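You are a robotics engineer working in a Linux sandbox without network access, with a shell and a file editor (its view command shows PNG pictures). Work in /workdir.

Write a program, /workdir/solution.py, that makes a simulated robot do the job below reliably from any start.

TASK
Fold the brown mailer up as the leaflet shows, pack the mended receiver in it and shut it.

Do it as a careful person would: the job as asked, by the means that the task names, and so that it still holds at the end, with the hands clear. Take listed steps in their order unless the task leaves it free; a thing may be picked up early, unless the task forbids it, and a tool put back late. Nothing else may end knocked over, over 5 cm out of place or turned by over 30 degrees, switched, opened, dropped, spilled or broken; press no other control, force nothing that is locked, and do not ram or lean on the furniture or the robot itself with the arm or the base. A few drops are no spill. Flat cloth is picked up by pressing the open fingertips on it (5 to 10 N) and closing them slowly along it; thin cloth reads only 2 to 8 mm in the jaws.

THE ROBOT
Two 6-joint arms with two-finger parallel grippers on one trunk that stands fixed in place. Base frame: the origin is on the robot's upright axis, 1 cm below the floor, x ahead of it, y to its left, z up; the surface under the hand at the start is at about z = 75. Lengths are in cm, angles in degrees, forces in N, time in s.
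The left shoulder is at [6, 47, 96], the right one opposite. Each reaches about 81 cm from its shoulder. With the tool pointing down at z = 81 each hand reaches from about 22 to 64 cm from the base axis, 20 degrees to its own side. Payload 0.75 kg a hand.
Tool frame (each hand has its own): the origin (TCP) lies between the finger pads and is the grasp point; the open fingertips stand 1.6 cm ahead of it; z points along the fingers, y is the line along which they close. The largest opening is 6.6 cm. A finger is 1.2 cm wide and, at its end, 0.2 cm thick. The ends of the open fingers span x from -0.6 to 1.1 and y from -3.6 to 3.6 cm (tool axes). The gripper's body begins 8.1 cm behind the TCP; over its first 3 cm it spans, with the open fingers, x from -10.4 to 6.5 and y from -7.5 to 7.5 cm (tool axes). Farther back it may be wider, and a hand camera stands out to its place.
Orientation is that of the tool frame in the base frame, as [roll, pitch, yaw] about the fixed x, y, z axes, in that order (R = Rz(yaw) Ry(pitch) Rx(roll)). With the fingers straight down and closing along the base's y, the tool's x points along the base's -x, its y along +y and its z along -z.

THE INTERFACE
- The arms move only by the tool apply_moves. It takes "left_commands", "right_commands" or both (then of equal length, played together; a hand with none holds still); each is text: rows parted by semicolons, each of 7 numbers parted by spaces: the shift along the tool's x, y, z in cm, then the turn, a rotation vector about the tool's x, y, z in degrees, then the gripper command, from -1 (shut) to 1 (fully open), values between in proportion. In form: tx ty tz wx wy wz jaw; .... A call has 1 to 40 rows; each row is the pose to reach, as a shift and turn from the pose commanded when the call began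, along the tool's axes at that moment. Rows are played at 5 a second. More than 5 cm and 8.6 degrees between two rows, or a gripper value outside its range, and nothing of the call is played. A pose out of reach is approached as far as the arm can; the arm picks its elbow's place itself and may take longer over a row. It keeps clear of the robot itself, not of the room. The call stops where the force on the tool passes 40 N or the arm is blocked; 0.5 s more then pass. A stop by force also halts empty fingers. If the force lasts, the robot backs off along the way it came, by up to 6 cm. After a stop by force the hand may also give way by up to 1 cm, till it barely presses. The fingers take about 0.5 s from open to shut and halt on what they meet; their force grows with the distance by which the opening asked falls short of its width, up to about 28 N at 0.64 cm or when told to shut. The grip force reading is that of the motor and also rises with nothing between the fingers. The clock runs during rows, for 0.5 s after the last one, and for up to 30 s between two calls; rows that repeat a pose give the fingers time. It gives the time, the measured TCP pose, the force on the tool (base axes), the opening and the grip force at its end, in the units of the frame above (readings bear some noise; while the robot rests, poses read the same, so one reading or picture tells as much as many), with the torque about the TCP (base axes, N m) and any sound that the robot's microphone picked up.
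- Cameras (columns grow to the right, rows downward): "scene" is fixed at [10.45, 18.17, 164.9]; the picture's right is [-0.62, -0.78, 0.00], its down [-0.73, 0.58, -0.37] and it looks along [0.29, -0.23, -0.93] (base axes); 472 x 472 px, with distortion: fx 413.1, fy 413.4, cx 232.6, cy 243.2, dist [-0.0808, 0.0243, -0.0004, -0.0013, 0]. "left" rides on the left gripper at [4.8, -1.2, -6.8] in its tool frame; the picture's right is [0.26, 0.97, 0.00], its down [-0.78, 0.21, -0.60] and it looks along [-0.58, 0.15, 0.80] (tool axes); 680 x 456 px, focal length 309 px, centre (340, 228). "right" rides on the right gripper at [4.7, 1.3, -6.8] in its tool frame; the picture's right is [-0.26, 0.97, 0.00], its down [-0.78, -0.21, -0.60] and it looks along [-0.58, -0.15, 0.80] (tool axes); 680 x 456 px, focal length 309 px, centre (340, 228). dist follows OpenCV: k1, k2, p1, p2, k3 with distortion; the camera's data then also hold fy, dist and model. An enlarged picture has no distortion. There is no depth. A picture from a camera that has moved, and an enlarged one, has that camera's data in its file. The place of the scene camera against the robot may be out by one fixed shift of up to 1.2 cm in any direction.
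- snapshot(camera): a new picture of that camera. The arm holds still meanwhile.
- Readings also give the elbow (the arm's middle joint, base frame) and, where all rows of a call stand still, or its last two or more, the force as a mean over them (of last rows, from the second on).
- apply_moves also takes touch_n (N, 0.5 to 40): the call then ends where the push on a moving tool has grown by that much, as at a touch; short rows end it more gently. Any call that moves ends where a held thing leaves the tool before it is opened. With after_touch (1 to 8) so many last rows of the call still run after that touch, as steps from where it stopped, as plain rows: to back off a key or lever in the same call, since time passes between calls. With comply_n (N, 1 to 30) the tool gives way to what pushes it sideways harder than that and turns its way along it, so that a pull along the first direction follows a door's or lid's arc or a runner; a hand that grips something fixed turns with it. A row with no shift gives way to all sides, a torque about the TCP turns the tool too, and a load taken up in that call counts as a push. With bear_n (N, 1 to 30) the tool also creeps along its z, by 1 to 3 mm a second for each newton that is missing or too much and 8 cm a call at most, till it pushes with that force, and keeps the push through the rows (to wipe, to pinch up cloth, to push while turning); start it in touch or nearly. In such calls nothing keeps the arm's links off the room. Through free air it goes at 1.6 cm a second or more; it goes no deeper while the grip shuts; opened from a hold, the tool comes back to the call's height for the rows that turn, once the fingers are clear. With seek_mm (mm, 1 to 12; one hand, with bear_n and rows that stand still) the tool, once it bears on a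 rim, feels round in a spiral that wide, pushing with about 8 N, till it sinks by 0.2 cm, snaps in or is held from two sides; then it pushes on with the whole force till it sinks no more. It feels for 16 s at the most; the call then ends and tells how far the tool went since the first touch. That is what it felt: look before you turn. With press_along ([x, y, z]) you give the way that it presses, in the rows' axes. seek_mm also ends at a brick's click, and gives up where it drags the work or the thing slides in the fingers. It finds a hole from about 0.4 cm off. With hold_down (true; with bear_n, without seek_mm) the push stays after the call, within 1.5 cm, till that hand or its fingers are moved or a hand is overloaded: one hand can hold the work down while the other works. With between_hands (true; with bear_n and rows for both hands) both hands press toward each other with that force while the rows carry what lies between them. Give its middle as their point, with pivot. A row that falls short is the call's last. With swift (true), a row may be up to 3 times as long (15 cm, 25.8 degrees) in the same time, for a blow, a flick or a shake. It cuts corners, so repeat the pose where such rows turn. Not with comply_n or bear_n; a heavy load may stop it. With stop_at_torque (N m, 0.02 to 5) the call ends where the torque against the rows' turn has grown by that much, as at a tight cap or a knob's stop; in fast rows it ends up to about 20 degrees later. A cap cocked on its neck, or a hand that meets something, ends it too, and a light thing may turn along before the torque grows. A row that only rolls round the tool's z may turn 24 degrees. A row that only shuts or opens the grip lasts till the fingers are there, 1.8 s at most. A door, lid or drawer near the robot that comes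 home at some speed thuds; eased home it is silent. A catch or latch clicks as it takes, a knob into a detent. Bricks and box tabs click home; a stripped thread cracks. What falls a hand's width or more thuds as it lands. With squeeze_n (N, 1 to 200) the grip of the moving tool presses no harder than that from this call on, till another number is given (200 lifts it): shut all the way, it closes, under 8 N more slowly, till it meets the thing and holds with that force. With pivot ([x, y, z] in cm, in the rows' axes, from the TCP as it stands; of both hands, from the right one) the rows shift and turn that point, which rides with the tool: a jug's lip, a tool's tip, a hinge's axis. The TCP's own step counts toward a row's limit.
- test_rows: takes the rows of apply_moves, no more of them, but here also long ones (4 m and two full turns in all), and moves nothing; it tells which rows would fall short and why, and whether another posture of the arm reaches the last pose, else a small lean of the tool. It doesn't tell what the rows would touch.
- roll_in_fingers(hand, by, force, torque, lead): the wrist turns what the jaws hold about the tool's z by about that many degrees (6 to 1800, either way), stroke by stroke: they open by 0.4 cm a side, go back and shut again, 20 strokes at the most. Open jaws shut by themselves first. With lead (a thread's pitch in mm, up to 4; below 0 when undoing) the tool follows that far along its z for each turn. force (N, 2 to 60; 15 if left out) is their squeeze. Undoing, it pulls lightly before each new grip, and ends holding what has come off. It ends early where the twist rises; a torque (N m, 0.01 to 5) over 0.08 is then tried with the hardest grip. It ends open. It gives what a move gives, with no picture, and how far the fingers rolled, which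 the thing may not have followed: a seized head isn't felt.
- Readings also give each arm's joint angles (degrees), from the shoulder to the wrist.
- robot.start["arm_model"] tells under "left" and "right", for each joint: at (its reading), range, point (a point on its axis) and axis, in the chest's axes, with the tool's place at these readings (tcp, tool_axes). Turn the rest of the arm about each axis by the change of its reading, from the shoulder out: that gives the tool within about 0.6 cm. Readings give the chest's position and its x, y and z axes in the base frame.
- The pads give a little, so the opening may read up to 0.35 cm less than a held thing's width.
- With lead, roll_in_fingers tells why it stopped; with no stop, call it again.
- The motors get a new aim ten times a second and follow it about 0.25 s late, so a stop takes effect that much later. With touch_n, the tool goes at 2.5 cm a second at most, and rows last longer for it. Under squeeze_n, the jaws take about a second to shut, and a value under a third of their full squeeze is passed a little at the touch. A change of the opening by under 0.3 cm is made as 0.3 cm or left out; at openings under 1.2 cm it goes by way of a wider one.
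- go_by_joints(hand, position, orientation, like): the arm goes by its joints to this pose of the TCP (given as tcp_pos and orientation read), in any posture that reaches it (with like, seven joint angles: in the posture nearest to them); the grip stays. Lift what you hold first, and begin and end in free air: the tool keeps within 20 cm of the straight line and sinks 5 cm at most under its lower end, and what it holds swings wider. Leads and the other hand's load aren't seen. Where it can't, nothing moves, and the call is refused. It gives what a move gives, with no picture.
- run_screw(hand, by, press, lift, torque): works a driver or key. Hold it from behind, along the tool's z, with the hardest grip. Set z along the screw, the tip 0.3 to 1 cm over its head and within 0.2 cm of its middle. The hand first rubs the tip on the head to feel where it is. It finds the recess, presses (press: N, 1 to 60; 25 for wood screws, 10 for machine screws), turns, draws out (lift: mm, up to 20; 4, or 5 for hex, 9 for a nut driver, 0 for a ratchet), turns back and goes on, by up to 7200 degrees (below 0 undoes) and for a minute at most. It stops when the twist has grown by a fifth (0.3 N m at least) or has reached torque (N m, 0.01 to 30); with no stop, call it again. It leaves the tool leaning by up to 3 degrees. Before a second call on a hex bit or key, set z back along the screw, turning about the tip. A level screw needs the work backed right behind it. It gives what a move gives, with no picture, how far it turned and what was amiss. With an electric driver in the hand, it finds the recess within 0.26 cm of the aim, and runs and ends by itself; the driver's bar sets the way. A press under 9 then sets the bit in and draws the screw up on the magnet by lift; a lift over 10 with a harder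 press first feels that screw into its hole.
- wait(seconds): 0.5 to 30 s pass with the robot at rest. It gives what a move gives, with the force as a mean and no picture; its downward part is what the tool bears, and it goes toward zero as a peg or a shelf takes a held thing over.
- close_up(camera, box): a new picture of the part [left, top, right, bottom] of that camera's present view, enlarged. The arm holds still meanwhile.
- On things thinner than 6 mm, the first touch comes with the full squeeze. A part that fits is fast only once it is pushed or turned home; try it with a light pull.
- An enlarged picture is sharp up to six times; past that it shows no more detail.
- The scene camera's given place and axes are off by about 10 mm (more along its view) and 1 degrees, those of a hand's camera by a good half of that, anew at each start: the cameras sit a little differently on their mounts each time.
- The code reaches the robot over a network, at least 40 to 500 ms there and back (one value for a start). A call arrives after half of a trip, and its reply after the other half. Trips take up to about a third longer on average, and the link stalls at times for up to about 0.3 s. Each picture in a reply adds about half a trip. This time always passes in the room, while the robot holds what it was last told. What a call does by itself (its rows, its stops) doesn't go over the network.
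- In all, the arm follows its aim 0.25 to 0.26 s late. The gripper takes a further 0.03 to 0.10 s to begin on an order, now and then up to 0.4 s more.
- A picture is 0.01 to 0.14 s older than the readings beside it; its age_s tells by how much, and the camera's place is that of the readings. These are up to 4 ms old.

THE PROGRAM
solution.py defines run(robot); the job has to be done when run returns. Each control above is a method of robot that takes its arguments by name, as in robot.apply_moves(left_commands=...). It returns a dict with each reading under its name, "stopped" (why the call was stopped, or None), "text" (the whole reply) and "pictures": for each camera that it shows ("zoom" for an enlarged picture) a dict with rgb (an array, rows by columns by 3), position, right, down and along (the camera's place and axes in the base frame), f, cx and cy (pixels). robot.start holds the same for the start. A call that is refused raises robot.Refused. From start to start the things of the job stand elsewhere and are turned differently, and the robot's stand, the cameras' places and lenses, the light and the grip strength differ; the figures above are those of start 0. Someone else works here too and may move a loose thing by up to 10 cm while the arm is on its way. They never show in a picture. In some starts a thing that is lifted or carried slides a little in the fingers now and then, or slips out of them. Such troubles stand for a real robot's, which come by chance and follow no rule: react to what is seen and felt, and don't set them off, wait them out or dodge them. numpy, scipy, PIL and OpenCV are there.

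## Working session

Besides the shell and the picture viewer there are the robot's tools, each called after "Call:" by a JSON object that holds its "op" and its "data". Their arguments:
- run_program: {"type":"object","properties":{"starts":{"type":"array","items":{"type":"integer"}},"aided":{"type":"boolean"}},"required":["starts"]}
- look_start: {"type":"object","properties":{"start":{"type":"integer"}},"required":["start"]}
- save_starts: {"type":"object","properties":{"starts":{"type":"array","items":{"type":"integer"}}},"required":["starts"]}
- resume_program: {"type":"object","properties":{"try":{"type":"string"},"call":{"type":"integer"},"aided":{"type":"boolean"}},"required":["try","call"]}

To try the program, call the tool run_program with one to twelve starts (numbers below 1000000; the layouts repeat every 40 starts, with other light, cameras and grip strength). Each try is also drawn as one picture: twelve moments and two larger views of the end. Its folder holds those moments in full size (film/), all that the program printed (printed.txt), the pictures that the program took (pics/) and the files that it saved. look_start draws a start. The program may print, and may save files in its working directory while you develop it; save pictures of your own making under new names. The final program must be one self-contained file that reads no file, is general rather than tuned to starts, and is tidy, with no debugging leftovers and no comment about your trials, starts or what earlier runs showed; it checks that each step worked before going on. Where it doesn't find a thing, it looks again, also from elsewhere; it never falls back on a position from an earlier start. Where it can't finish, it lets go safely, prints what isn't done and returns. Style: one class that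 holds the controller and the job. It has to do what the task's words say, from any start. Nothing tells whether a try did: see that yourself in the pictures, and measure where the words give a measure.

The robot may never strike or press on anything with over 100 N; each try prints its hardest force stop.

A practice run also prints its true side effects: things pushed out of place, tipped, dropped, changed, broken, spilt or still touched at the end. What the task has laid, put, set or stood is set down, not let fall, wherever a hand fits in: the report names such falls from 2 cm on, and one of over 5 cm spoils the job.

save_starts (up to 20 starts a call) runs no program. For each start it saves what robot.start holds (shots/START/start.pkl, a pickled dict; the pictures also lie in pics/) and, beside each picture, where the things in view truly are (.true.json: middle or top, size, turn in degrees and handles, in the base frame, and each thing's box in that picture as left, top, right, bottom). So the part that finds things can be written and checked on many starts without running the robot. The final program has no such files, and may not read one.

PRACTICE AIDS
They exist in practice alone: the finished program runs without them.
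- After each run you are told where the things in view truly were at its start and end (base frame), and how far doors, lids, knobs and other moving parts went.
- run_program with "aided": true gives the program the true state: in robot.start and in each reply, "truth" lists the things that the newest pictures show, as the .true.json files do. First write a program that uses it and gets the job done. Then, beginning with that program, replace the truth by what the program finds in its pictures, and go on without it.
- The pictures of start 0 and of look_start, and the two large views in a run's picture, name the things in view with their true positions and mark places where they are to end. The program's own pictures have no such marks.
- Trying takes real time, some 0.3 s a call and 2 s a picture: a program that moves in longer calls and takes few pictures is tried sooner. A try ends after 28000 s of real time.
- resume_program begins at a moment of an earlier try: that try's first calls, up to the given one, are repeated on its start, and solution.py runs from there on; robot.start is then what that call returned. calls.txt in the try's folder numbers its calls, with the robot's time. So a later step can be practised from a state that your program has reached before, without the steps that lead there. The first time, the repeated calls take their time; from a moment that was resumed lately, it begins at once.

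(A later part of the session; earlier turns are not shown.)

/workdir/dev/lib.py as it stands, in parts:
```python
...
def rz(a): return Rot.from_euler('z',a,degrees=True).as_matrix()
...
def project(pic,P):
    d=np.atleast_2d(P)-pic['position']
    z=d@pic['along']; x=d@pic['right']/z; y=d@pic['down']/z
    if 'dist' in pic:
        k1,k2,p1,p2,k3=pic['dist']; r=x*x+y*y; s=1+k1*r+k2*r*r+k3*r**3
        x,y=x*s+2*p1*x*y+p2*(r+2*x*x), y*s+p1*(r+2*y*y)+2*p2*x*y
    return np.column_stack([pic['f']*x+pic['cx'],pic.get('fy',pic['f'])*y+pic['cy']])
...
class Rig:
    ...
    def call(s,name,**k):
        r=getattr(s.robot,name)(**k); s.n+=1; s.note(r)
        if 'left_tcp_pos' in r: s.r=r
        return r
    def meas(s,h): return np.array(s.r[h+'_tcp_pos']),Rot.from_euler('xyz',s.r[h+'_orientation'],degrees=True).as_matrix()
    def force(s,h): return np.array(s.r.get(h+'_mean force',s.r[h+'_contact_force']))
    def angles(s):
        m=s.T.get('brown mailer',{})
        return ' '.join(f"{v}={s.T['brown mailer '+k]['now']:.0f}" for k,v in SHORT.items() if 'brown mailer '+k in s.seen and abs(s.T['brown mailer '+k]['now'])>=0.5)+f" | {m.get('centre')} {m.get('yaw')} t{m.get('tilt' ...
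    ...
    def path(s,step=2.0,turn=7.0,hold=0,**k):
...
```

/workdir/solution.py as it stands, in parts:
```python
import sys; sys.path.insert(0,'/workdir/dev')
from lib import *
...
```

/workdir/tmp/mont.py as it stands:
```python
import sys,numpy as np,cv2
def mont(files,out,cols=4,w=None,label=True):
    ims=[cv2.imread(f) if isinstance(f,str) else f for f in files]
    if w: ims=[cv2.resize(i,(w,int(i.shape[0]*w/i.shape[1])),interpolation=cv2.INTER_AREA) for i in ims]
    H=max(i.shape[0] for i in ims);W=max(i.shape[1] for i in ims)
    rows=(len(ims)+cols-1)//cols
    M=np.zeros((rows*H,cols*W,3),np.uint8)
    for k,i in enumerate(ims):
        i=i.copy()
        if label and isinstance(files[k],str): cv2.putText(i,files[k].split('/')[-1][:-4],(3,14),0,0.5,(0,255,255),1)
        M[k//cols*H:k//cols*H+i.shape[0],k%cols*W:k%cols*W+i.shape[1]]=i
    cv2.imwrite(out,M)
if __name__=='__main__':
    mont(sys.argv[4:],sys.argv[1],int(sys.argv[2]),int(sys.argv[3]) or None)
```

```bash
cd /workdir; cat runs/005_start21/log.txt; ls runs/005_start21/pics/*.png | xargs -n1 basename | tr '\n' ' '; python3 tmp/mont.py tmp/a.png 3 0 runs/005_start21/pics/01[1-9]*zoom.png;  python3 tmp/mont.py tmp/b.png 4 450 runs/005_start21/pics/0[2-9]*left.png  runs/005_start21/pics/04[3-6]*right.png
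```

```text
left 22 [-0.14  0.16  0.31] [-0.2  0.  -0.2] [-4.64  7.32 -3.16] [56.3, 14.3, 0.0, 82.0, 0.1, 83.5, 56.0]
left 24 [-0.12 -0.24  0.7 ] [-0.6 -0.3 -0.1] [ 1.07 -0.91  2.84] [56.6, 17.9, 0.0, 91.6, 0.1, 69.8, 56.4]
left 26 [-0.23 -0.12 -0.46] [ 0.3  0.2 -0.1] [ 4.51 -5.89 -1.53] [51.7, 14.4, 0.0, 108.0, 0.0, 58.1, 11.7]
left 28 [-0.09 -0.22 -0.44] [ 0.1  0.6 -0.1] [ 6.57 -5.03 -2.37] [38.4, 12.3, 0.0, 115.7, 0.4, 52.6, -42.0]
left 30 [-0.08 -0.23 -0.47] [-0.1  0.5 -0.1] [ 6.37 -5.21 -2.01] [38.4, 12.3, 0.0, 115.9, 0.4, 52.2, -42.0]
left 32 [-0.14 -0.29 -0.18] [-0.3  0.6 -0.2] [ 6.51 -3.21 -0.85] [25.2, -0.3, 0.0, 129.4, 40.1, 40.2, -83.7]
left 34 [ 0.34 -0.3   0.64] [-1.  -0.8  0.2] [0.95 0.04 2.05] [26.7, 5.4, 0.0, 143.5, 103.5, 21.6, -130.8]
  !! 35 None ["left hand out of reach, approached as far as the arm can: row 3 (row 3: the arm can't take that pose from this posture; short by 0.4 cm and 2.0 degrees)"]
left 36 [2.23 6.   0.07] [ -6.3  -7.5 -24. ] [-3.4  3.9  1.4] [44.1, 5.4, 0.0, 140.4, 107.4, 1.2, -106.8]
left 38 [4.81 0.71 0.92] [ -6.6  -7.2 -24.1] [-8.09  2.19  0.03] [18.3, 28.4, 0.0, 85.6, 22.9, 72.0, -136.0]
left 40 [ 0.07  7.52 -0.33] [ -5.6  -6.7 -24.1] [ 2.37 -2.48 -3.55] [49.6, 3.6, 0.0, 114.6, 0.4, 53.2, 25.2]
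right 43 [ 0.02 -0.01  0.15] [0.3 0.1 0.1] [-5.37 -9.42 -3.34] [60.1, 25.6, 0.0, 65.1, 0.3, 89.2, 60.0]
right 45 [0.18 0.15 0.67] [ 0.8 -0.2 -0.2] [0.85 1.27 2.41] [60.1, 27.6, 0.0, 76.2, 0.3, 75.4, 60.1]
right 47 [-0.06  0.17 -0.67] [-0.5  0.5 -0.1] [ 5.5   8.37 -1.79] [56.4, 22.8, 0.0, 95.0, 0.2, 62.9, 16.4]
right 49 [ 0.02  0.23 -0.45] [-0.2  0.8 -0.1] [ 6.24  6.69 -2.12] [45.0, 18.8, 0.0, 105.7, 0.5, 56.3, -35.3]
right 51 [ 0.05  0.19 -0.45] [-0.3  0.8 -0.1] [ 3.63  3.57 -2.58] [45.0, 18.8, 0.0, 105.7, 0.4, 56.3, -35.2]
right 53 [-0.11  0.36 -0.31] [0.2 0.9 0.3] [ 6.32  4.55 -1.86] [34.9, 5.1, 0.0, 122.8, 37.6, 36.8, -72.7]
right 55 [0.42 0.36 0.59] [ 1.  -0.5 -0.3] [1.14 0.4  1.27] [38.0, 9.8, 0.0, 136.4, 109.5, 15.0, -126.8]
  !! 56 None ["right hand out of reach, approached as far as the arm can: row 3 (row 3: the arm can't take that pose from this posture; short by 1.7 cm and 6.0 degrees)"]
right 57 [ 2.8  -7.28  0.07] [ 7.7 -8.8 28.8] [-3.2 -4.   2.6] [48.1, 10.4, 0.0, 133.6, 107.1, 1.7, -107.1]
right 59 [ 5.23 -0.88  1.18] [ 7.5 -8.2 28.4] [-8.82 -3.8   0.06] [24.5, 33.0, 0.0, 77.0, 23.3, 73.8, -133.3]
right 61 [-0.02 -9.12 -0.48] [ 7.  -7.9 28.5] [ 2.9   3.43 -3.45] [53.7, 8.6, 0.0, 108.4, 0.5, 52.6, 24.8]
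000_left.png 000_right.png 000_scene.png 002_scene.png 003_zoom.png 004_zoom.png 005_zoom.png 006_zoom.png 007_zoom.png 008_zoom.png 009_zoom.png 010_zoom.png 013_zoom.png 014_zoom.png 016_zoom.png 017_zoom.png 020_zoom.png 021_zoom.png 025_left.png 028_left.png 030_left.png 032_left.png 035_left.png 037_left.png 039_left.png 042_left.png 044_left.png 047_left.png 051_right.png 053_right.png 055_right.png 058_right.png 060_right.png 062_right.png 065_right.png 067_right.png 070_right.png 072_right.png [ WARN:0@0.089] global loadsave.cpp:275 findDecoder imread_('runs/005_start21/pics/04[3-6]*right.png'): can't open/read file: check file path/integrity
Traceback (most recent call last):
  File "/workdir/tmp/mont.py", line 14, in <module>
    mont(sys.argv[4:],sys.argv[1],int(sys.argv[2]),int(sys.argv[3]) or None)
    ~~~~^^^^^^^^^^^^^^^^^^^^^^^^^^^^^^^^^^^^^^^^^^^^^^^^^^^^^^^^^^^^^^^^^^^^
  File "/workdir/tmp/mont.py", line 4, in mont
    if w: ims=[cv2.resize(i,(w,int(i.shape[0]*w/i.shape[1])),interpolation=cv2.INTER_AREA) for i in ims]
                                   ^^^^^^^
AttributeError: 'NoneType' object has no attribute 'shape'
```

View /workdir/tmp/a.png

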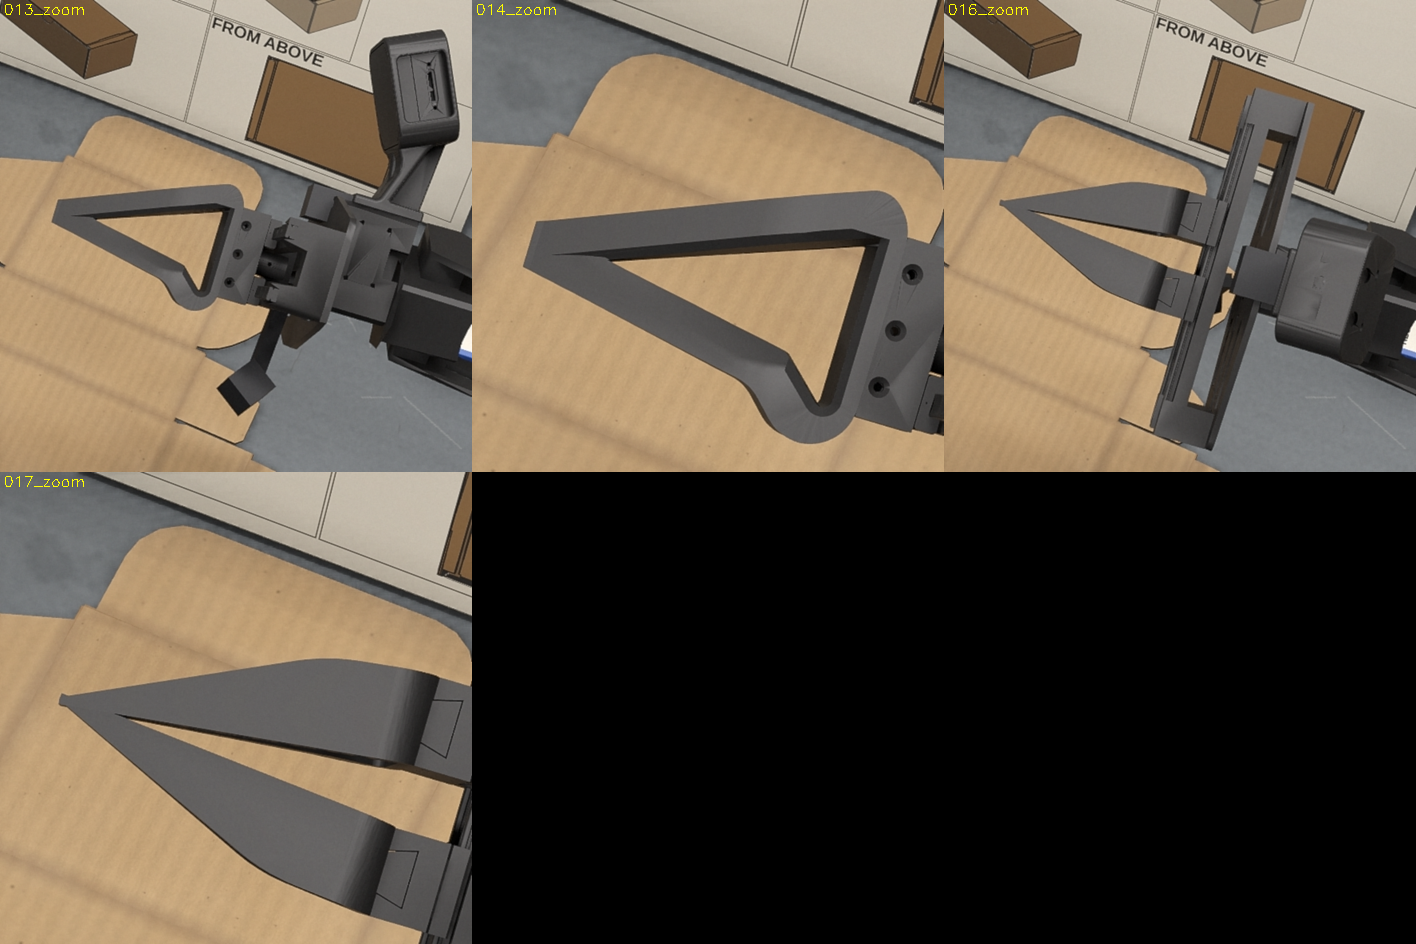

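View /workdir/tmp/b.png

```text
The path /workdir/tmp/b.png does not exist. Please provide a valid path.
```

```bash
cd /workdir && cat > dev/ana.py <<'E'
import sys; sys.path.insert(0,'/workdir/dev'); sys.path.insert(0,'/workdir/tmp')
from lib import *
from mont import mont
import glob,os
def load(f):
    p={k:(np.array(v) if isinstance(v,list) else v) for k,v in json.load(open(f[:-4]+'.json')).items()}
    p['rgb']=cv2.imread(f)[:,:,::-1].copy(); p['file']=f; return p
def pics(run):
    fs=[f for f in sorted(glob.glob(run+'/pics/*.png')) if not os.path.basename(f).startswith('000')]
    rec=[r for r in pickle.load(open(run+'/rec.pkl','rb')) if 'cam' in r]
    fs=fs[-len(rec):]
    return [dict(load(f),rec=r) for f,r in zip(fs,rec)]
def pose(r,h): return np.array(r[h+'_tcp_pos']),Rot.from_euler('xyz',r[h+'_orientation'],degrees=True).as_matrix()
def rect(pic,o,a,b,ra,rb,ppc,grid=1):
    A,B=np.meshgrid(np.arange(ra[0],ra[1],1/ppc),np.arange(rb[1],rb[0],-1/ppc))
    uv=project(pic,o+A.reshape(-1,1)*a+B.reshape(-1,1)*b).reshape(*A.shape,2).astype(np.float32)-0.5
    im=cv2.remap(pic['rgb'][:,:,::-1].copy(),uv[...,0],uv[...,1],cv2.INTER_CUBIC)
    if grid:
        o2=im.copy()
        for x in range(int(np.ceil(ra[0])),int(ra[1])+1,grid):
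            X=int(round((x-ra[0])*ppc)); cv2.line(o2,(X,0),(X,9999),(0,255,0) if x%5 else (0,0,255)); cv2.putText(im,str(x),(X+2,12),0,.4,(255,255,255));cv2.putText(o2,str(x),(X+2,12),0,.4,(255,255,255))
        for y in range(int(np.ceil(rb[0])),int(rb[1])+1,grid):
            Y=int(round((rb[1]-y)*ppc)); cv2.line(o2,(0,Y),(9999,Y),(0,255,0) if y%5 else (0,0,255)); cv2.putText(im,str(y),(2,Y-2),0,.4,(255,255,255));cv2.putText(o2,str(y),(2,Y-2),0,.4,(255,255,255))
        im=cv2.addWeighted(im,.7,o2,.3,0)
    return im
E
cat > tmp/a1.py <<'E'
import sys; sys.path.insert(0,'/workdir/dev')
from ana import *
P=pics('runs/005_start21')
ims=[]
for i,ax in ((9,0),(11,1),(13,1)):
    p=P[i]; o,R=pose(p['rec']['r'],'right')
    ims.append(rect(p,o,R[:,2],R[:,ax],(-13,3),(-9,8),40))
mont(ims,'tmp/a.png',3)
mont([p['file'] for p in P[15:22]+P[25:30]],'tmp/b.png',4,450)
E
python3 tmp/a1.py
```

```text
(no output)
```

View /workdir/tmp/a.png

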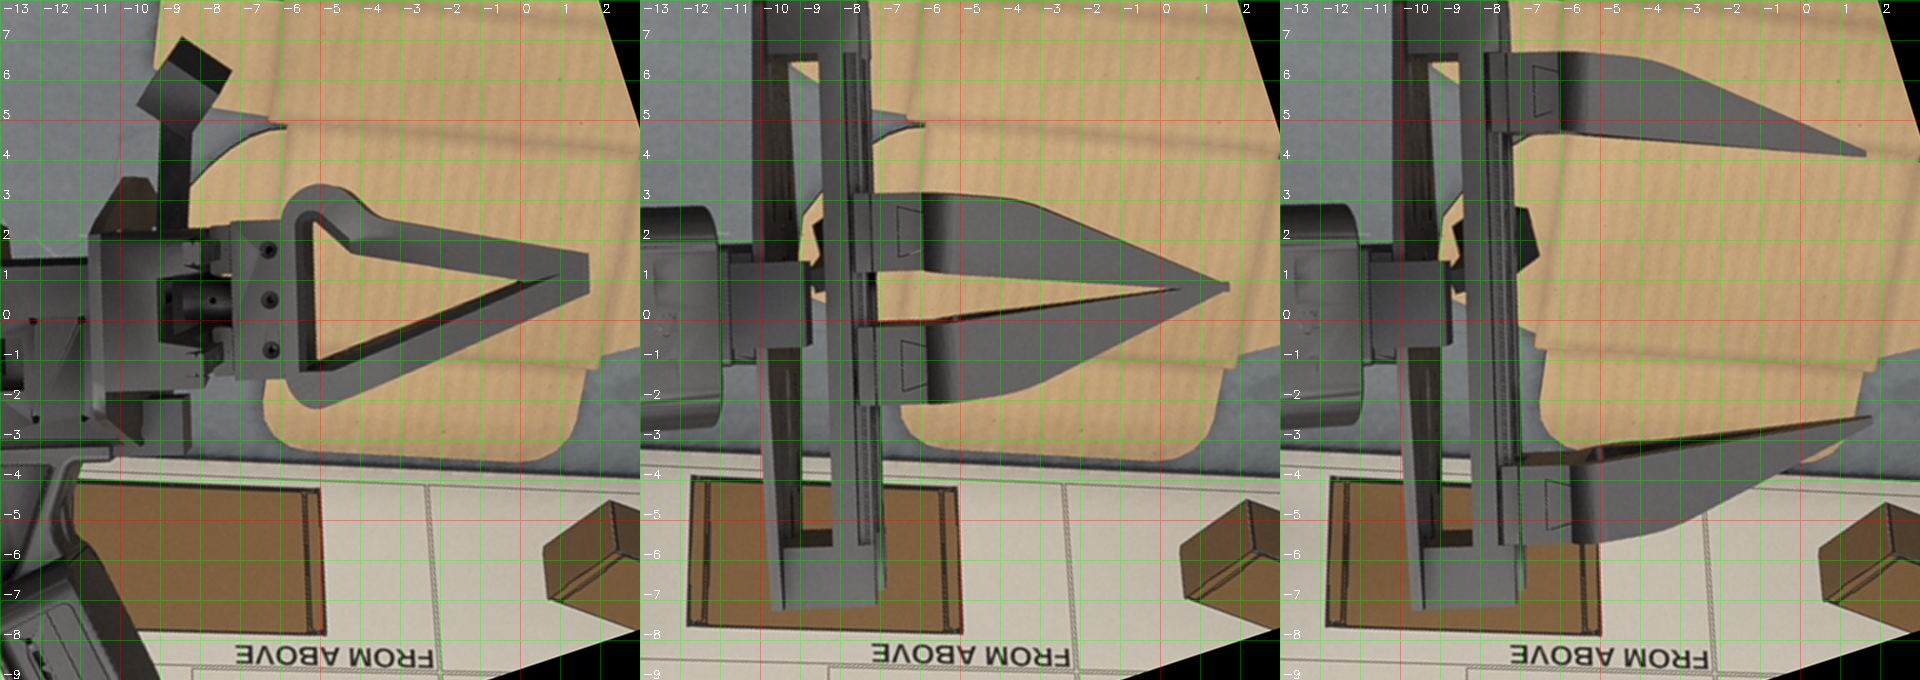

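View /workdir/tmp/b.png

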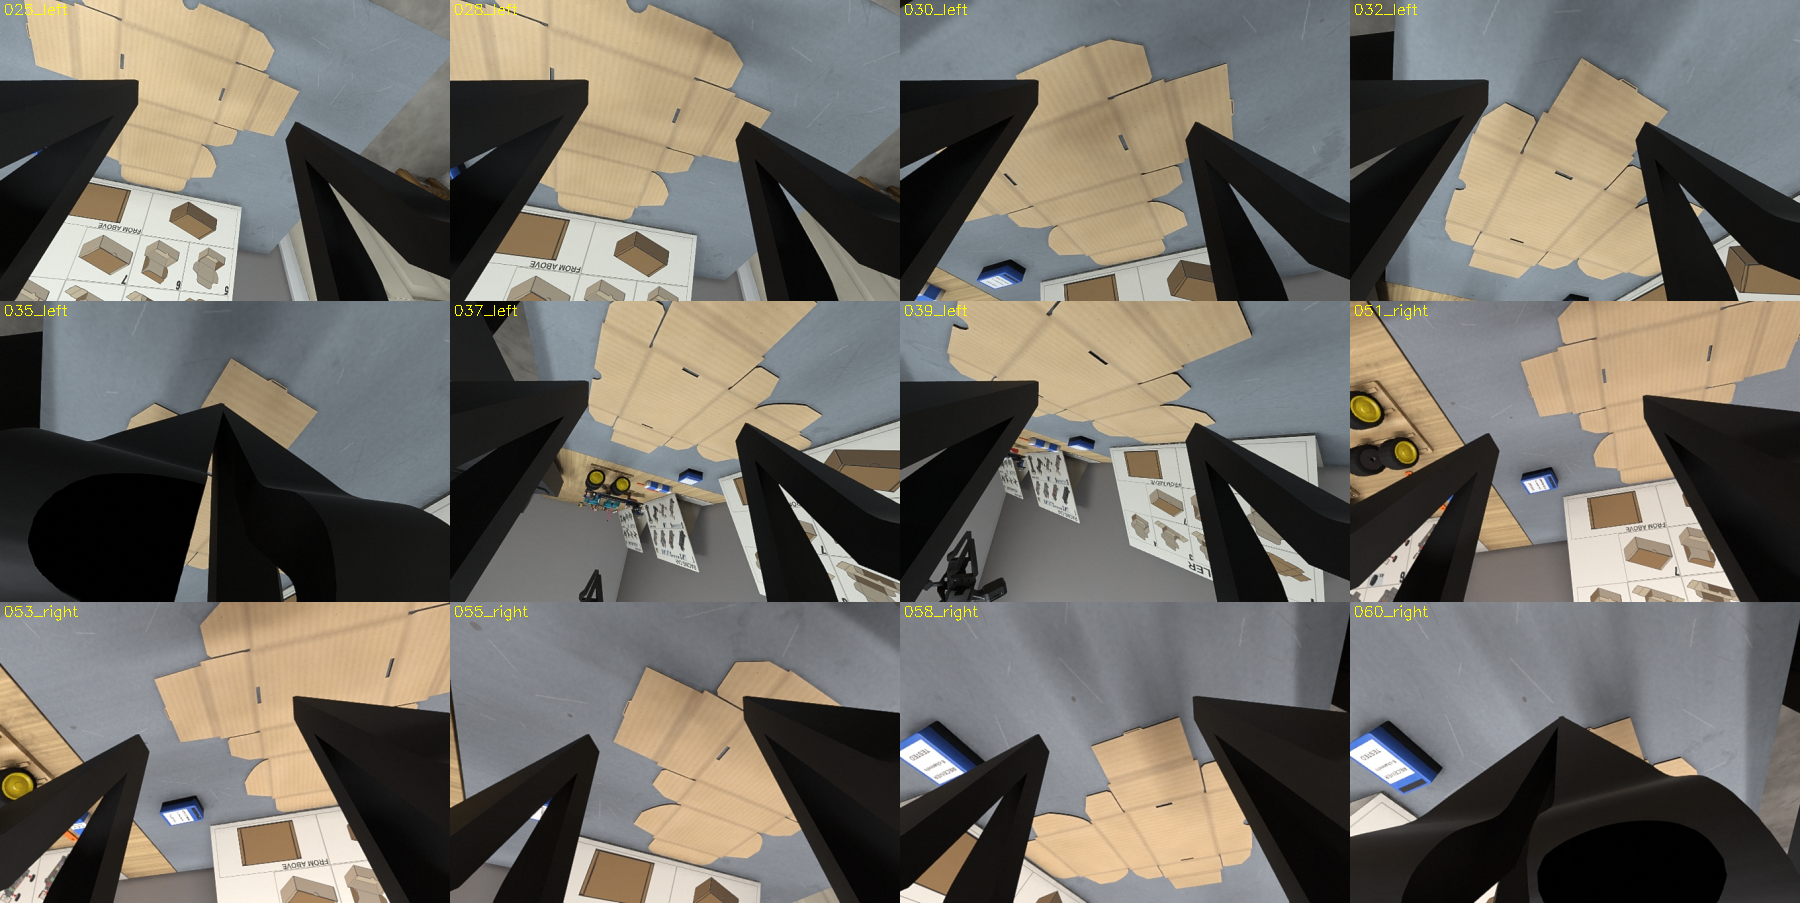

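```bash
cd /workdir && cat > tmp/a2.py <<'E'
import sys; sys.path.insert(0,'/workdir/dev')
from ana import *
P=pics('runs/005_start21')
T={t['name']:t for t in P[0]['rec']['truth']}
o=np.array(T['brown mailer']['centre'])+[0,0,0.13]; M=rz(-94.8)
ppc=40
ims=[rect(p,o,M[:,0],M[:,1],(-23,23),(-14,28),ppc,0) for p in P[1:9]]
out=ims[0].copy()
for i in ims[1:]:
    m=cv2.erode((i.max(2)>0).astype(np.uint8),np.ones((9,9)))>0
    out[m]=i[m]
cv2.imwrite('tmp/flat.png',out)
f=out.astype(float); s=(f[...,2]-f[...,0])/(f.sum(2)+30)
m=(s>0.08).astype(np.uint8)
cs,_=cv2.findContours(m,cv2.RETR_LIST,cv2.CHAIN_APPROX_NONE)
cs=sorted(cs,key=cv2.contourArea)[::-1]
vis=out.copy()
k=0;pts=[]
for c in cs[:5]:
    a=cv2.approxPolyDP(c,3,True)[:,0]
    for p in a:
        cv2.circle(vis,tuple(map(int,p)),3,(0,0,255),-1); cv2.putText(vis,str(k),tuple(map(int,p+3)),0,.5,(0,255,255)); 
        pts.append((p[0]/ppc-23,28-p[1]/ppc));k+=1
print(' '.join(f'{i}:({x:.2f},{y:.2f})' for i,(x,y) in enumerate(pts)))
cv2.imwrite('tmp/a.png',vis)
E
python3 tmp/a2.py
```

```text
0:(6.00,25.12) 1:(5.07,25.32) 2:(-3.82,25.25) 3:(-4.77,25.07) 4:(-5.57,24.52) 5:(-6.05,23.75) 6:(-6.18,23.10) 7:(-6.15,20.65) 8:(-6.65,20.48) 9:(-6.73,19.85) 10:(-10.95,18.25) 11:(-10.95,14.97) 12:(-9.53,12.68) 13:(-8.57,11.65) 14:(-8.00,11.20) 15:(-6.62,10.68) 16:(-6.77,10.57) 17:(-7.28,10.57) 18:(-7.50,10.27) 19:(-9.65,10.10) 20:(-12.03,8.65) 21:(-12.03,5.93) 22:(-11.57,5.45) 23:(-11.05,5.43) 24:(-11.07,5.35) 25:(-12.90,5.30) 26:(-13.05,4.88) 27:(-18.62,4.50) 28:(-18.60,1.15) 29:(-18.88,0.75) 30:(-18.88,-0.82) 31:(-18.60,-1.18) 32:(-18.60,-4.33) 33:(-18.50,-4.62) 34:(-13.03,-4.90) 35:(-12.88,-5.30) 36:(-8.70,-5.33) 37:(-7.40,-5.23) 38:(-7.40,-5.42) 39:(-11.35,-5.40) 40:(-11.65,-5.50) 41:(-11.95,-5.88) 42:(-11.93,-8.60) 43:(-9.43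,-10.08) 44:(-7.40,-10.20) 45:(-7.25,-10.40) 46:(-0.43,-10.38) 47:(-0.20,-9.85) 48:(0.18,-9.45) 49:(0.77,-9.27) 50:(1.38,-9.50) 51:(1.65,-9.80) 52:(1.85,-10.35) 53:(8.75,-10.33) 54:(8.88,-10.12) 55:(10.88,-9.98) 56:(13.33,-8.58) 57:(13.42,-8.42) 58:(13.42,-5.85) 59:(13.02,-5.30) 60:(8.88,-5.33) 61:(8.77,-5.25) 62:(8.85,-5.12) 63:(14.35,-5.15) 64:(14.50,-4.73) 65:(20.05,-4.35) 66:(20.08,-0.85) 67:(20.38,-0.45) 68:(20.38,0.85) 69:(20.05,1.45) 70:(20.02,4.77) 71:(14.50,5.07) 72:(14.38,5.15) 73:(14.30,5.50) 74:(12.15,5.55) 75:(12.95,5.62) 76:(13.35,6.05) 77:(13.35,8.82) 78:(10.83,10.30) 79:(8.77,10.43) 80:(8.60,10.68) 81:(7.93,10.77) 82:(8.02,10.90) 83:(8.55,10.98) 84:(9.17,11.27) 85:(9.92,11.85) 86:(10.77,12.80) 87:(11.88,14.53) 88:(12.20,15.22) 89:(12.17,18.38) 90:(12.00,18.55) 91:(7.93,19.98) 92:(7.88,20.55) 93:(7.32,20.80) 94:(7.32,23.15) 95:(7.15,23.90) 96:(6.70,24.62) 97:(4.20,28.00) 98:(4.38,27.12) 99:(4.50,27.15) 100:(4.50,27.32) 101:(4.68,27.35) 102:(4.77,27.23) 103:(5.25,27.35) 104:(13.27,27.52) 105:(13.35,27.38) 106:(15.20,27.50) 107:(15.35,27.43) 108:(15.40,28.00) 109:(-12.07,28.00) 110:(-8.57,26.95) 111:(-8.90,28.00) 112:(8.18,1.20) 113:(8.55,1.12) 114:(8.55,-0.85) 115:(8.38,-0.95) 116:(8.15,-0.90) 117:(-7.05,1.10) 118:(-6.75,1.02) 119:(-6.73,-0.62) 120:(-6.82,-1.02) 121:(-7.15,-0.95) 122:(-7.18,0.85)
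```

View /workdir/tmp/a.png

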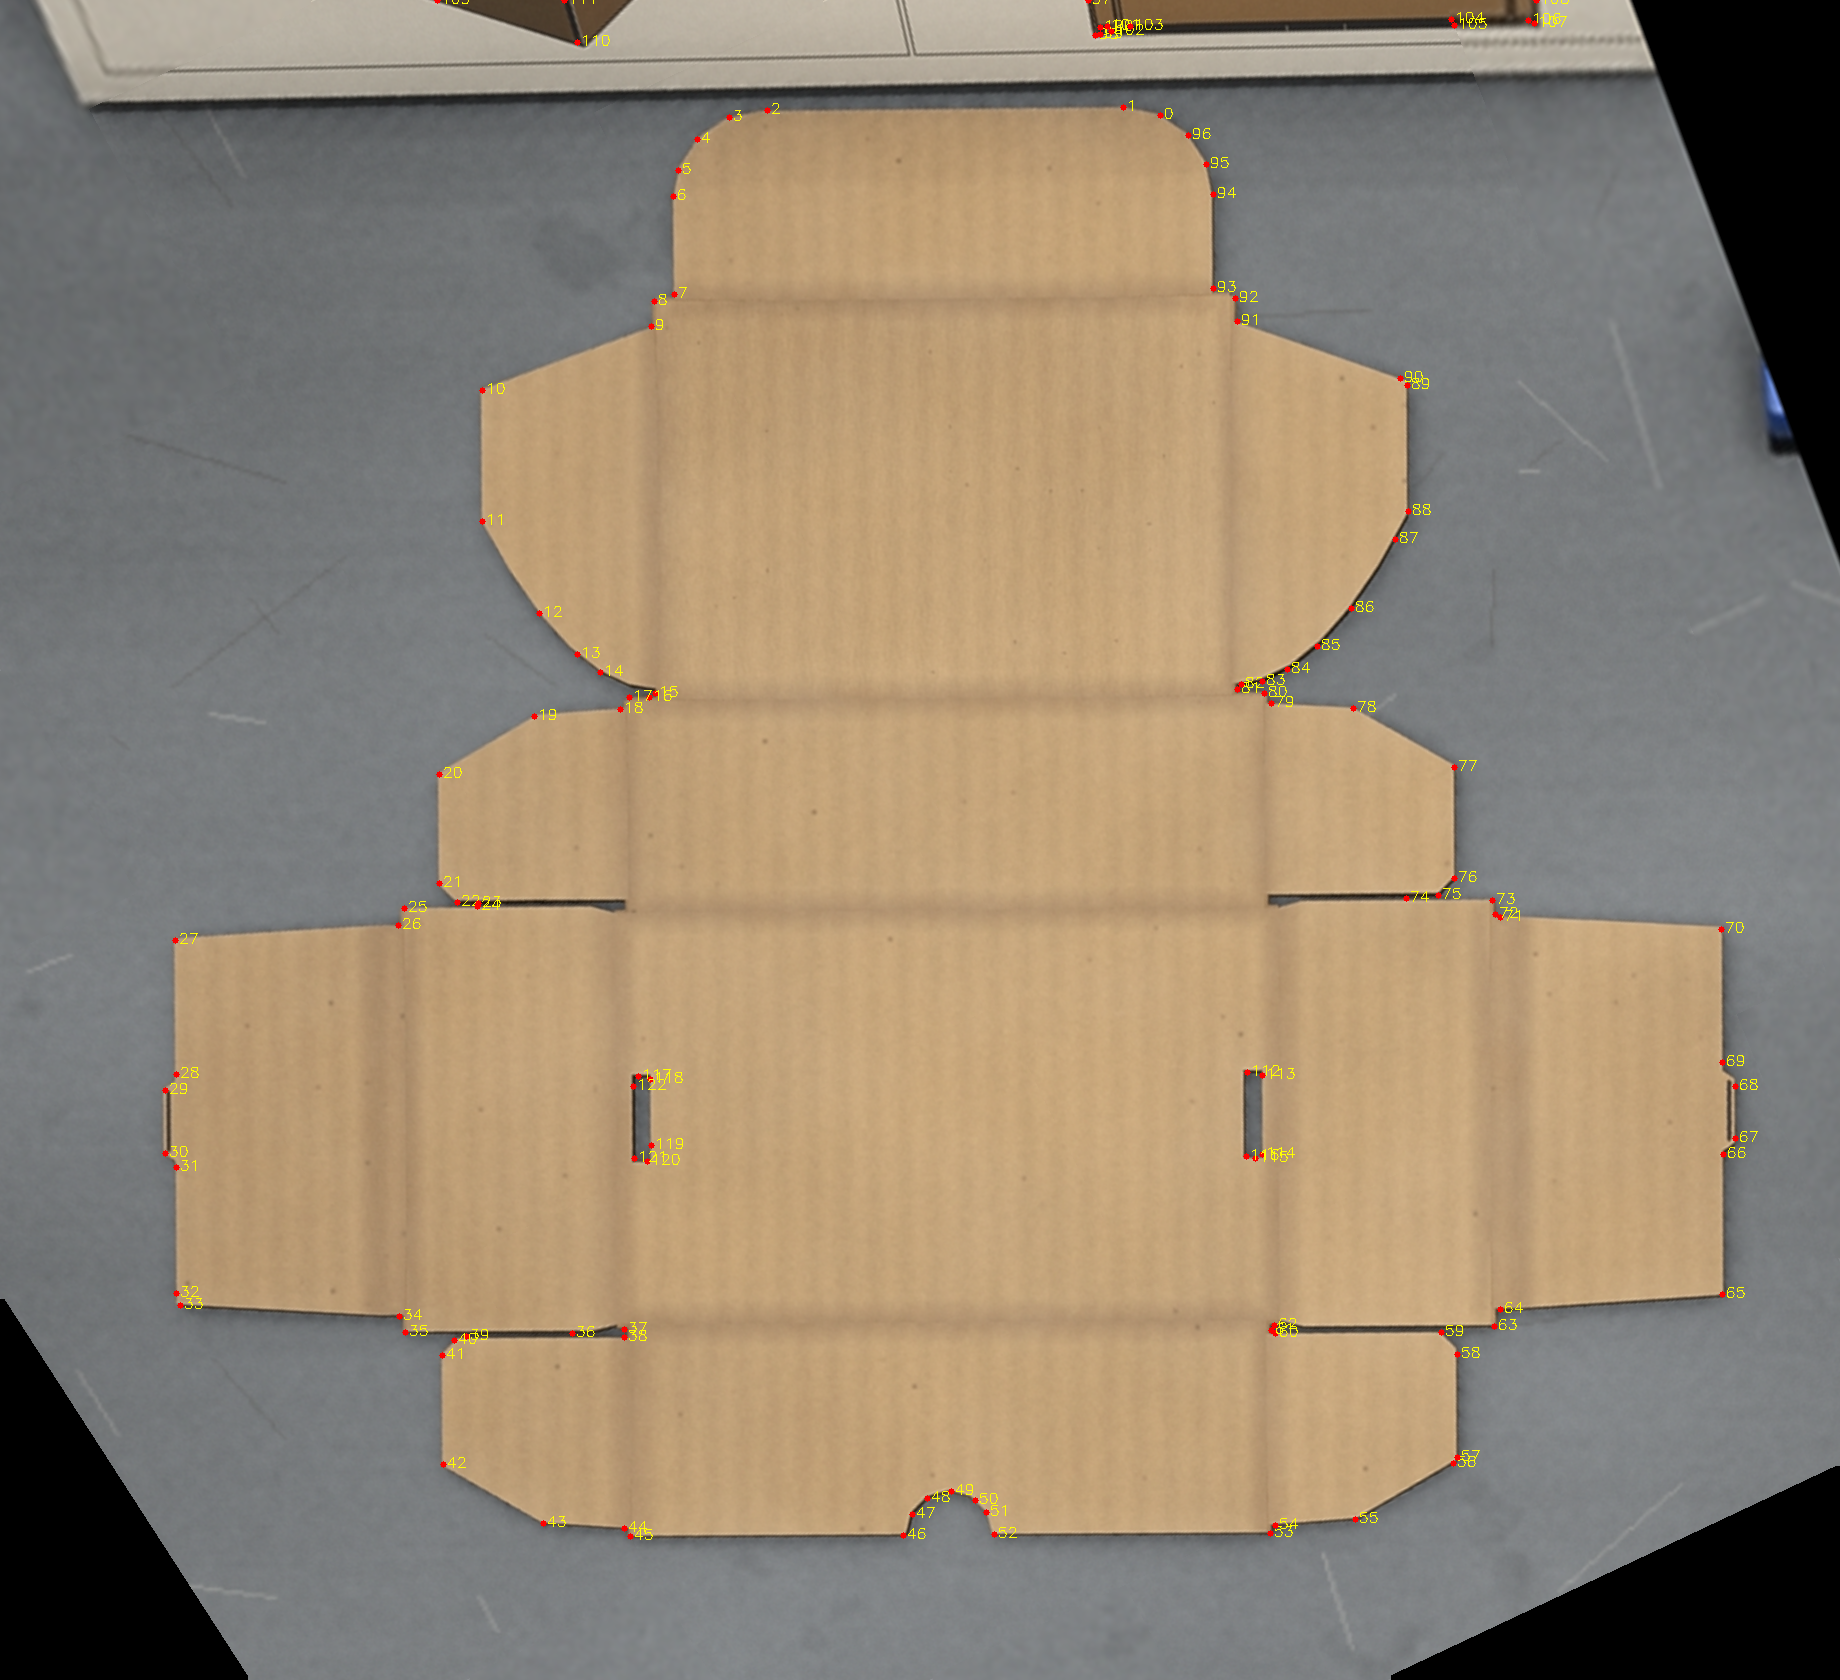

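```bash
cd /workdir && cat > dev/vis.py <<'E'
import numpy as np, cv2
from scipy.spatial.transform import Rotation as Rot
from scipy.optimize import least_squares
from scipy.ndimage import map_coordinates
from lib import project,unit,rz
HALF=[(0,-9.35),(0.55,-9.5),(0.95,-9.9),(1.12,-10.45),(8.0,-10.45),(8.0,-10.25),(10.2,-10.1),(12.68,-8.65),(12.68,-5.9),(12.25,-5.45),(12.25,-5.32),(13.63,-5.32),(13.63,-4.9),(19.33,-4.57),(19.33,-1.15),(19.63,-0.8),(19.63,0.8),(19.33,1.15),(19.33,4.57),(13.63,4.9),(13.63,5.32),(12.25,5.32),(12.25,5.45),(12.68,5.9),(12.68,8.65),(10.2,10.1),(8.0,10.25),(8.0,10.46),(7.25,10.46),(7.25,10.65),(7.9,10.8),(8.6,11.15),(9.25,11.65),(10.15,12.65),(11.0,13.95),(11.57,15.0),(11.57,18.25),(7.25,19.85),(7.25,20.4),(6.75,20.4),(6.75,22.95),(6.58,23.8),(6.1,24.5),(5.39,24.98),(4.5,25.15),(0,25.15)]
OUT=np.array(HALF+[(-u,v) for u,v in HALF[-2:0:-1]])
def samples(poly,step=0.5,minlen=0.6):
    P=[];N=[]
    for a,b in zip(poly,np.roll(poly,-1,0)):
        L=np.linalg.norm(b-a)
        if L<minlen: continue
        n=max(1,int(L/step)); d=(b-a)/L
        for t in (np.arange(n)+.5)/n: P.append(a+(b-a)*t); N.append([d[1],-d[0]])
    return np.array(P),np.array(N)
def moved(pic,x,about=None):
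    R=Rot.from_rotvec(x[3:6],degrees=True).as_matrix(); q=dict(pic)
    c=pic['position'] if about is None else about
    q['position']=c+R@(pic['position']-c)+x[:3]
    for k in('right','down','along'): q[k]=R@pic[k]
    return q
def maps(pic):
    f=cv2.GaussianBlur(pic['rgb'].astype(np.float32),(0,0),0.7)
    return f[...,0]-f[...,2], f.max(2)
def find_edges(pic,P,N,reach,mp):
    warm,val=mp
    a=project(pic,P); T=np.cross([0,0,1.],N); t=project(pic,P+T*.05)-a; t/=np.linalg.norm(t,axis=1)[:,None]
    n=np.column_stack([t[:,1],-t[:,0]]); n*=np.sign(((project(pic,P+N*.05)-a)*n).sum(1))[:,None]
    s=np.arange(-reach-3,reach+3.1,0.5); q=a[:,None]+s[None,:,None]*n[:,None]-0.5
    w=map_coordinates(warm,[q[...,1],q[...,0]],order=1,cval=np.nan); v=map_coordinates(val,[q[...,1],q[...,0]],order=1,cval=0)
    g=np.nan_to_num(w[:,4:-8]-w[:,8:-4]); vin=v[:,:-12]; vout=v[:,12:]
    ok=(vout>0.3*vin)&(np.nan_to_num(w[:,:-12])>0.12*vin)&(np.nan_to_num(w[:,12:],nan=999)<0.5*np.nan_to_num(w[:,:-12])*vout/(vin+1))
    sc=g*ok/(1+(s[6:-6]/reach)**2); k=sc.argmax(1); i=np.arange(len(k))
    good=(sc[i,k]>8)&(k>0)&(k<g.shape[1]-1)&((P-pic['position'])@pic['along']>2)
    k=np.clip(k,1,g.shape[1]-2); den=g[i,k-1]-2*g[i,k]+g[i,k+1]
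    d=s[6:-6][k]+np.clip(0.25*(g[i,k-1]-g[i,k+1])/np.minimum(den,-1e-3),-.5,.5)
    return a+d[:,None]*n,n,good
def fit_cam(pic,o,M,about=None,x0=None):
    P2,N2=samples(OUT); P=o+np.column_stack([P2,np.full(len(P2),.3)])@M.T; N=np.column_stack([N2,np.zeros(len(N2))])@M.T
    mp=maps(pic); x=np.zeros(6) if x0 is None else x0
    for reach in (40,30,20,12,8,5,3,3):
        e,n,g=find_edges(moved(pic,x,about),P,N,reach,mp)
        if g.sum()<15: return None
        f=lambda x:np.r_[((project(moved(pic,x,about),P[g])-e[g])*n[g]).sum(1),x*np.r_[[.5]*3,[.1]*3]*reach/6]
        x=least_squares(f,x,loss='cauchy',f_scale=reach/5).x
    r=f(x)[:-6]
    return x,g.sum(),np.median(abs(r)),(P2[g],N2[g],r)
E
cat > tmp/a3.py <<'E'
import sys; sys.path.insert(0,'/workdir/dev')
from ana import *
from vis import *
P=pics('runs/005_start21')
T={t['name']:t for t in P[0]['rec']['truth']}
o=np.array([37.2,6.4,74.12]); M=rz(-94.8)
ims=[]
np.set_printoptions(precision=2,suppress=True,linewidth=200)
for p in P[:2]+P[15:]:
    h=p['rec']['cam']
    t,R=pose(p['rec']['r'],h) if h in H else (None,np.eye(3))
    r=fit_cam(p,o,M,t)
    if r is None: print(h,'none'); continue
    x=r[0]
    print(h,x,'tool',R.T@x[:3],R.T@x[3:],r[1],round(r[2],2),p['rec']['r'].get(h+'_joint angles'))
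    im=p['rgb'][:,:,::-1].copy(); cv2.polylines(im,[(project(moved(p,x,t),o+np.column_stack([OUT,OUT[:,0]*0+.3])@M.T)*16-8).astype(np.int32)],True,(0,0,255),1,cv2.LINE_AA,4); ims.append(im)
mont(ims,'tmp/a.png',5,380)
E
python3 tmp/a3.py
```

```text
scene [-0.48  0.36 -0.48  0.34 -0.27 -0.3 ] tool [-0.48  0.36 -0.48] [ 0.34 -0.27 -0.3 ] 245 0.12 None
zoom [-0.23  0.33 -0.38  0.36 -0.1  -0.3 ] tool [-0.23  0.33 -0.38] [ 0.36 -0.1  -0.3 ] 252 0.12 None
left [ 0.65  0.9  -0.75  1.56  0.17  0.03] tool [-0.64  0.9   0.74] [-1.56  0.18 -0.03] 179 0.14 [56.3, 14.3, 0.0, 82.0, 0.1, 83.5, 56.0]
left [ 0.79  0.93 -0.64  1.5   0.41 -0.01] tool [-0.79  0.94  0.64] [-1.5   0.41  0.01] 147 0.16 [56.6, 17.9, 0.0, 91.6, 0.1, 69.8, 56.4]
left [ 0.98  0.34 -0.66  1.52  0.47  0.01] tool [-0.53  0.89  0.66] [-0.86  1.34 -0.02] 187 0.2 [51.7, 14.4, 0.0, 108.0, 0.0, 58.1, 11.7]
left [ 0.74 -0.33 -0.53  1.29  0.97 -0.06] tool [-0.45  0.68  0.52] [0.73 1.44 0.05] 200 0.15 [38.4, 12.3, 0.0, 115.7, 0.4, 52.6, -42.0]
left [ 0.79 -0.31 -0.58  1.15  1.18 -0.17] tool [-0.44  0.73  0.57] [0.96 1.33 0.16] 60 0.13 [38.4, 12.3, 0.0, 115.9, 0.4, 52.2, -42.0]
left [ 0.52 -0.88 -0.17  0.29  1.08 -0.73] tool [-0.75  0.36  0.63] [1.25 0.48 0.12] 189 0.12 [25.2, -0.3, 0.0, 129.4, 40.1, 40.2, -83.7]
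left [ 1.04 -0.97  0.24 -0.97  0.16 -0.79] tool [-1.18  0.41  0.72] [ 0.99 -0.76  0.17] 158 0.13 [26.7, 5.4, 0.0, 143.5, 103.5, 21.6, -130.8]
left [ 1.04 -0.77 -0.1  -0.85  0.33 -0.82] tool [-1.    0.18  0.81] [ 1.16 -0.34  0.2 ] 150 0.17 [44.1, 5.4, 0.0, 140.4, 107.4, 1.2, -106.8]
left [-0.36 -1.   -0.11  0.55  1.31 -0.51] tool [-0.75  0.58  0.5 ] [ 1.27 -0.82 -0.06] 191 0.17 [18.3, 28.4, 0.0, 85.6, 22.9, 72.0, -136.0]
left [ 0.91  0.45 -0.65  1.49  0.56 -0.01] tool [-0.55  0.83  0.67] [-1.12  1.13  0.08] 208 0.2 [49.6, 3.6, 0.0, 114.6, 0.4, 53.2, 25.2]
right [ 0.31  0.54 -0.9   0.35 -1.81 -1.88] tool [-0.31  0.54  0.9 ] [-0.35 -1.82  1.87] 144 0.12 [60.1, 25.6, 0.0, 65.1, 0.3, 89.2, 60.0]
right [ 0.37  0.56 -0.79  0.4  -1.59 -1.59] tool [-0.36  0.55  0.8 ] [-0.4  -1.61  1.57] 128 0.14 [60.1, 27.6, 0.0, 76.2, 0.3, 75.4, 60.1]
right [ 0.12  0.87 -0.68  0.15 -1.22 -1.4 ] tool [-0.65  0.59  0.67] [ 0.64 -1.03  1.41] 181 0.19 [56.4, 22.8, 0.0, 95.0, 0.2, 62.9, 16.4]
right [-0.21  0.76 -0.64 -0.19 -0.93 -1.24] tool [-0.71  0.33  0.65] [0.94 0.01 1.24] 210 0.15 [45.0, 18.8, 0.0, 105.7, 0.5, 56.3, -35.3]
right [-0.33  0.67 -0.41 -0.35 -1.77 -1.28] tool [-0.6   0.43  0.41] [1.8  0.02 1.3 ] 32 0.08 [45.0, 18.8, 0.0, 105.7, 0.4, 56.3, -35.2]
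right [-0.28  0.99 -0.46 -0.52  0.2  -1.11] tool [-0.57  0.44  0.87] [0.46 0.53 1.02] 204 0.13 [34.9, 5.1, 0.0, 122.8, 37.6, 36.8, -72.7]
right [-0.22  1.02 -0.42 -0.28  0.92 -0.5 ] tool [-0.3   0.7   0.83] [-0.17  0.71  0.81] 200 0.17 [38.0, 9.8, 0.0, 136.4, 109.5, 15.0, -126.8]
right [-0.01  0.95 -0.35  0.02  0.48 -0.64] tool [-0.35  0.62  0.72] [0.08 0.28 0.74] 187 0.14 [48.1, 10.4, 0.0, 133.6, 107.1, 1.7, -107.1]
right [-0.65  0.4  -0.73 -1.62 -0.06 -1.51] tool [-0.48  0.14  0.93] [-0.83  1.18  1.69] 194 0.16 [24.5, 33.0, 0.0, 77.0, 23.3, 73.8, -133.3]
right [ 0.27  0.92 -0.53  0.32 -0.91 -1.33] tool [-0.58  0.63  0.68] [ 0.37 -1.06  1.2 ] 196 0.18 [53.7, 8.6, 0.0, 108.4, 0.5, 52.6, 24.8]
```

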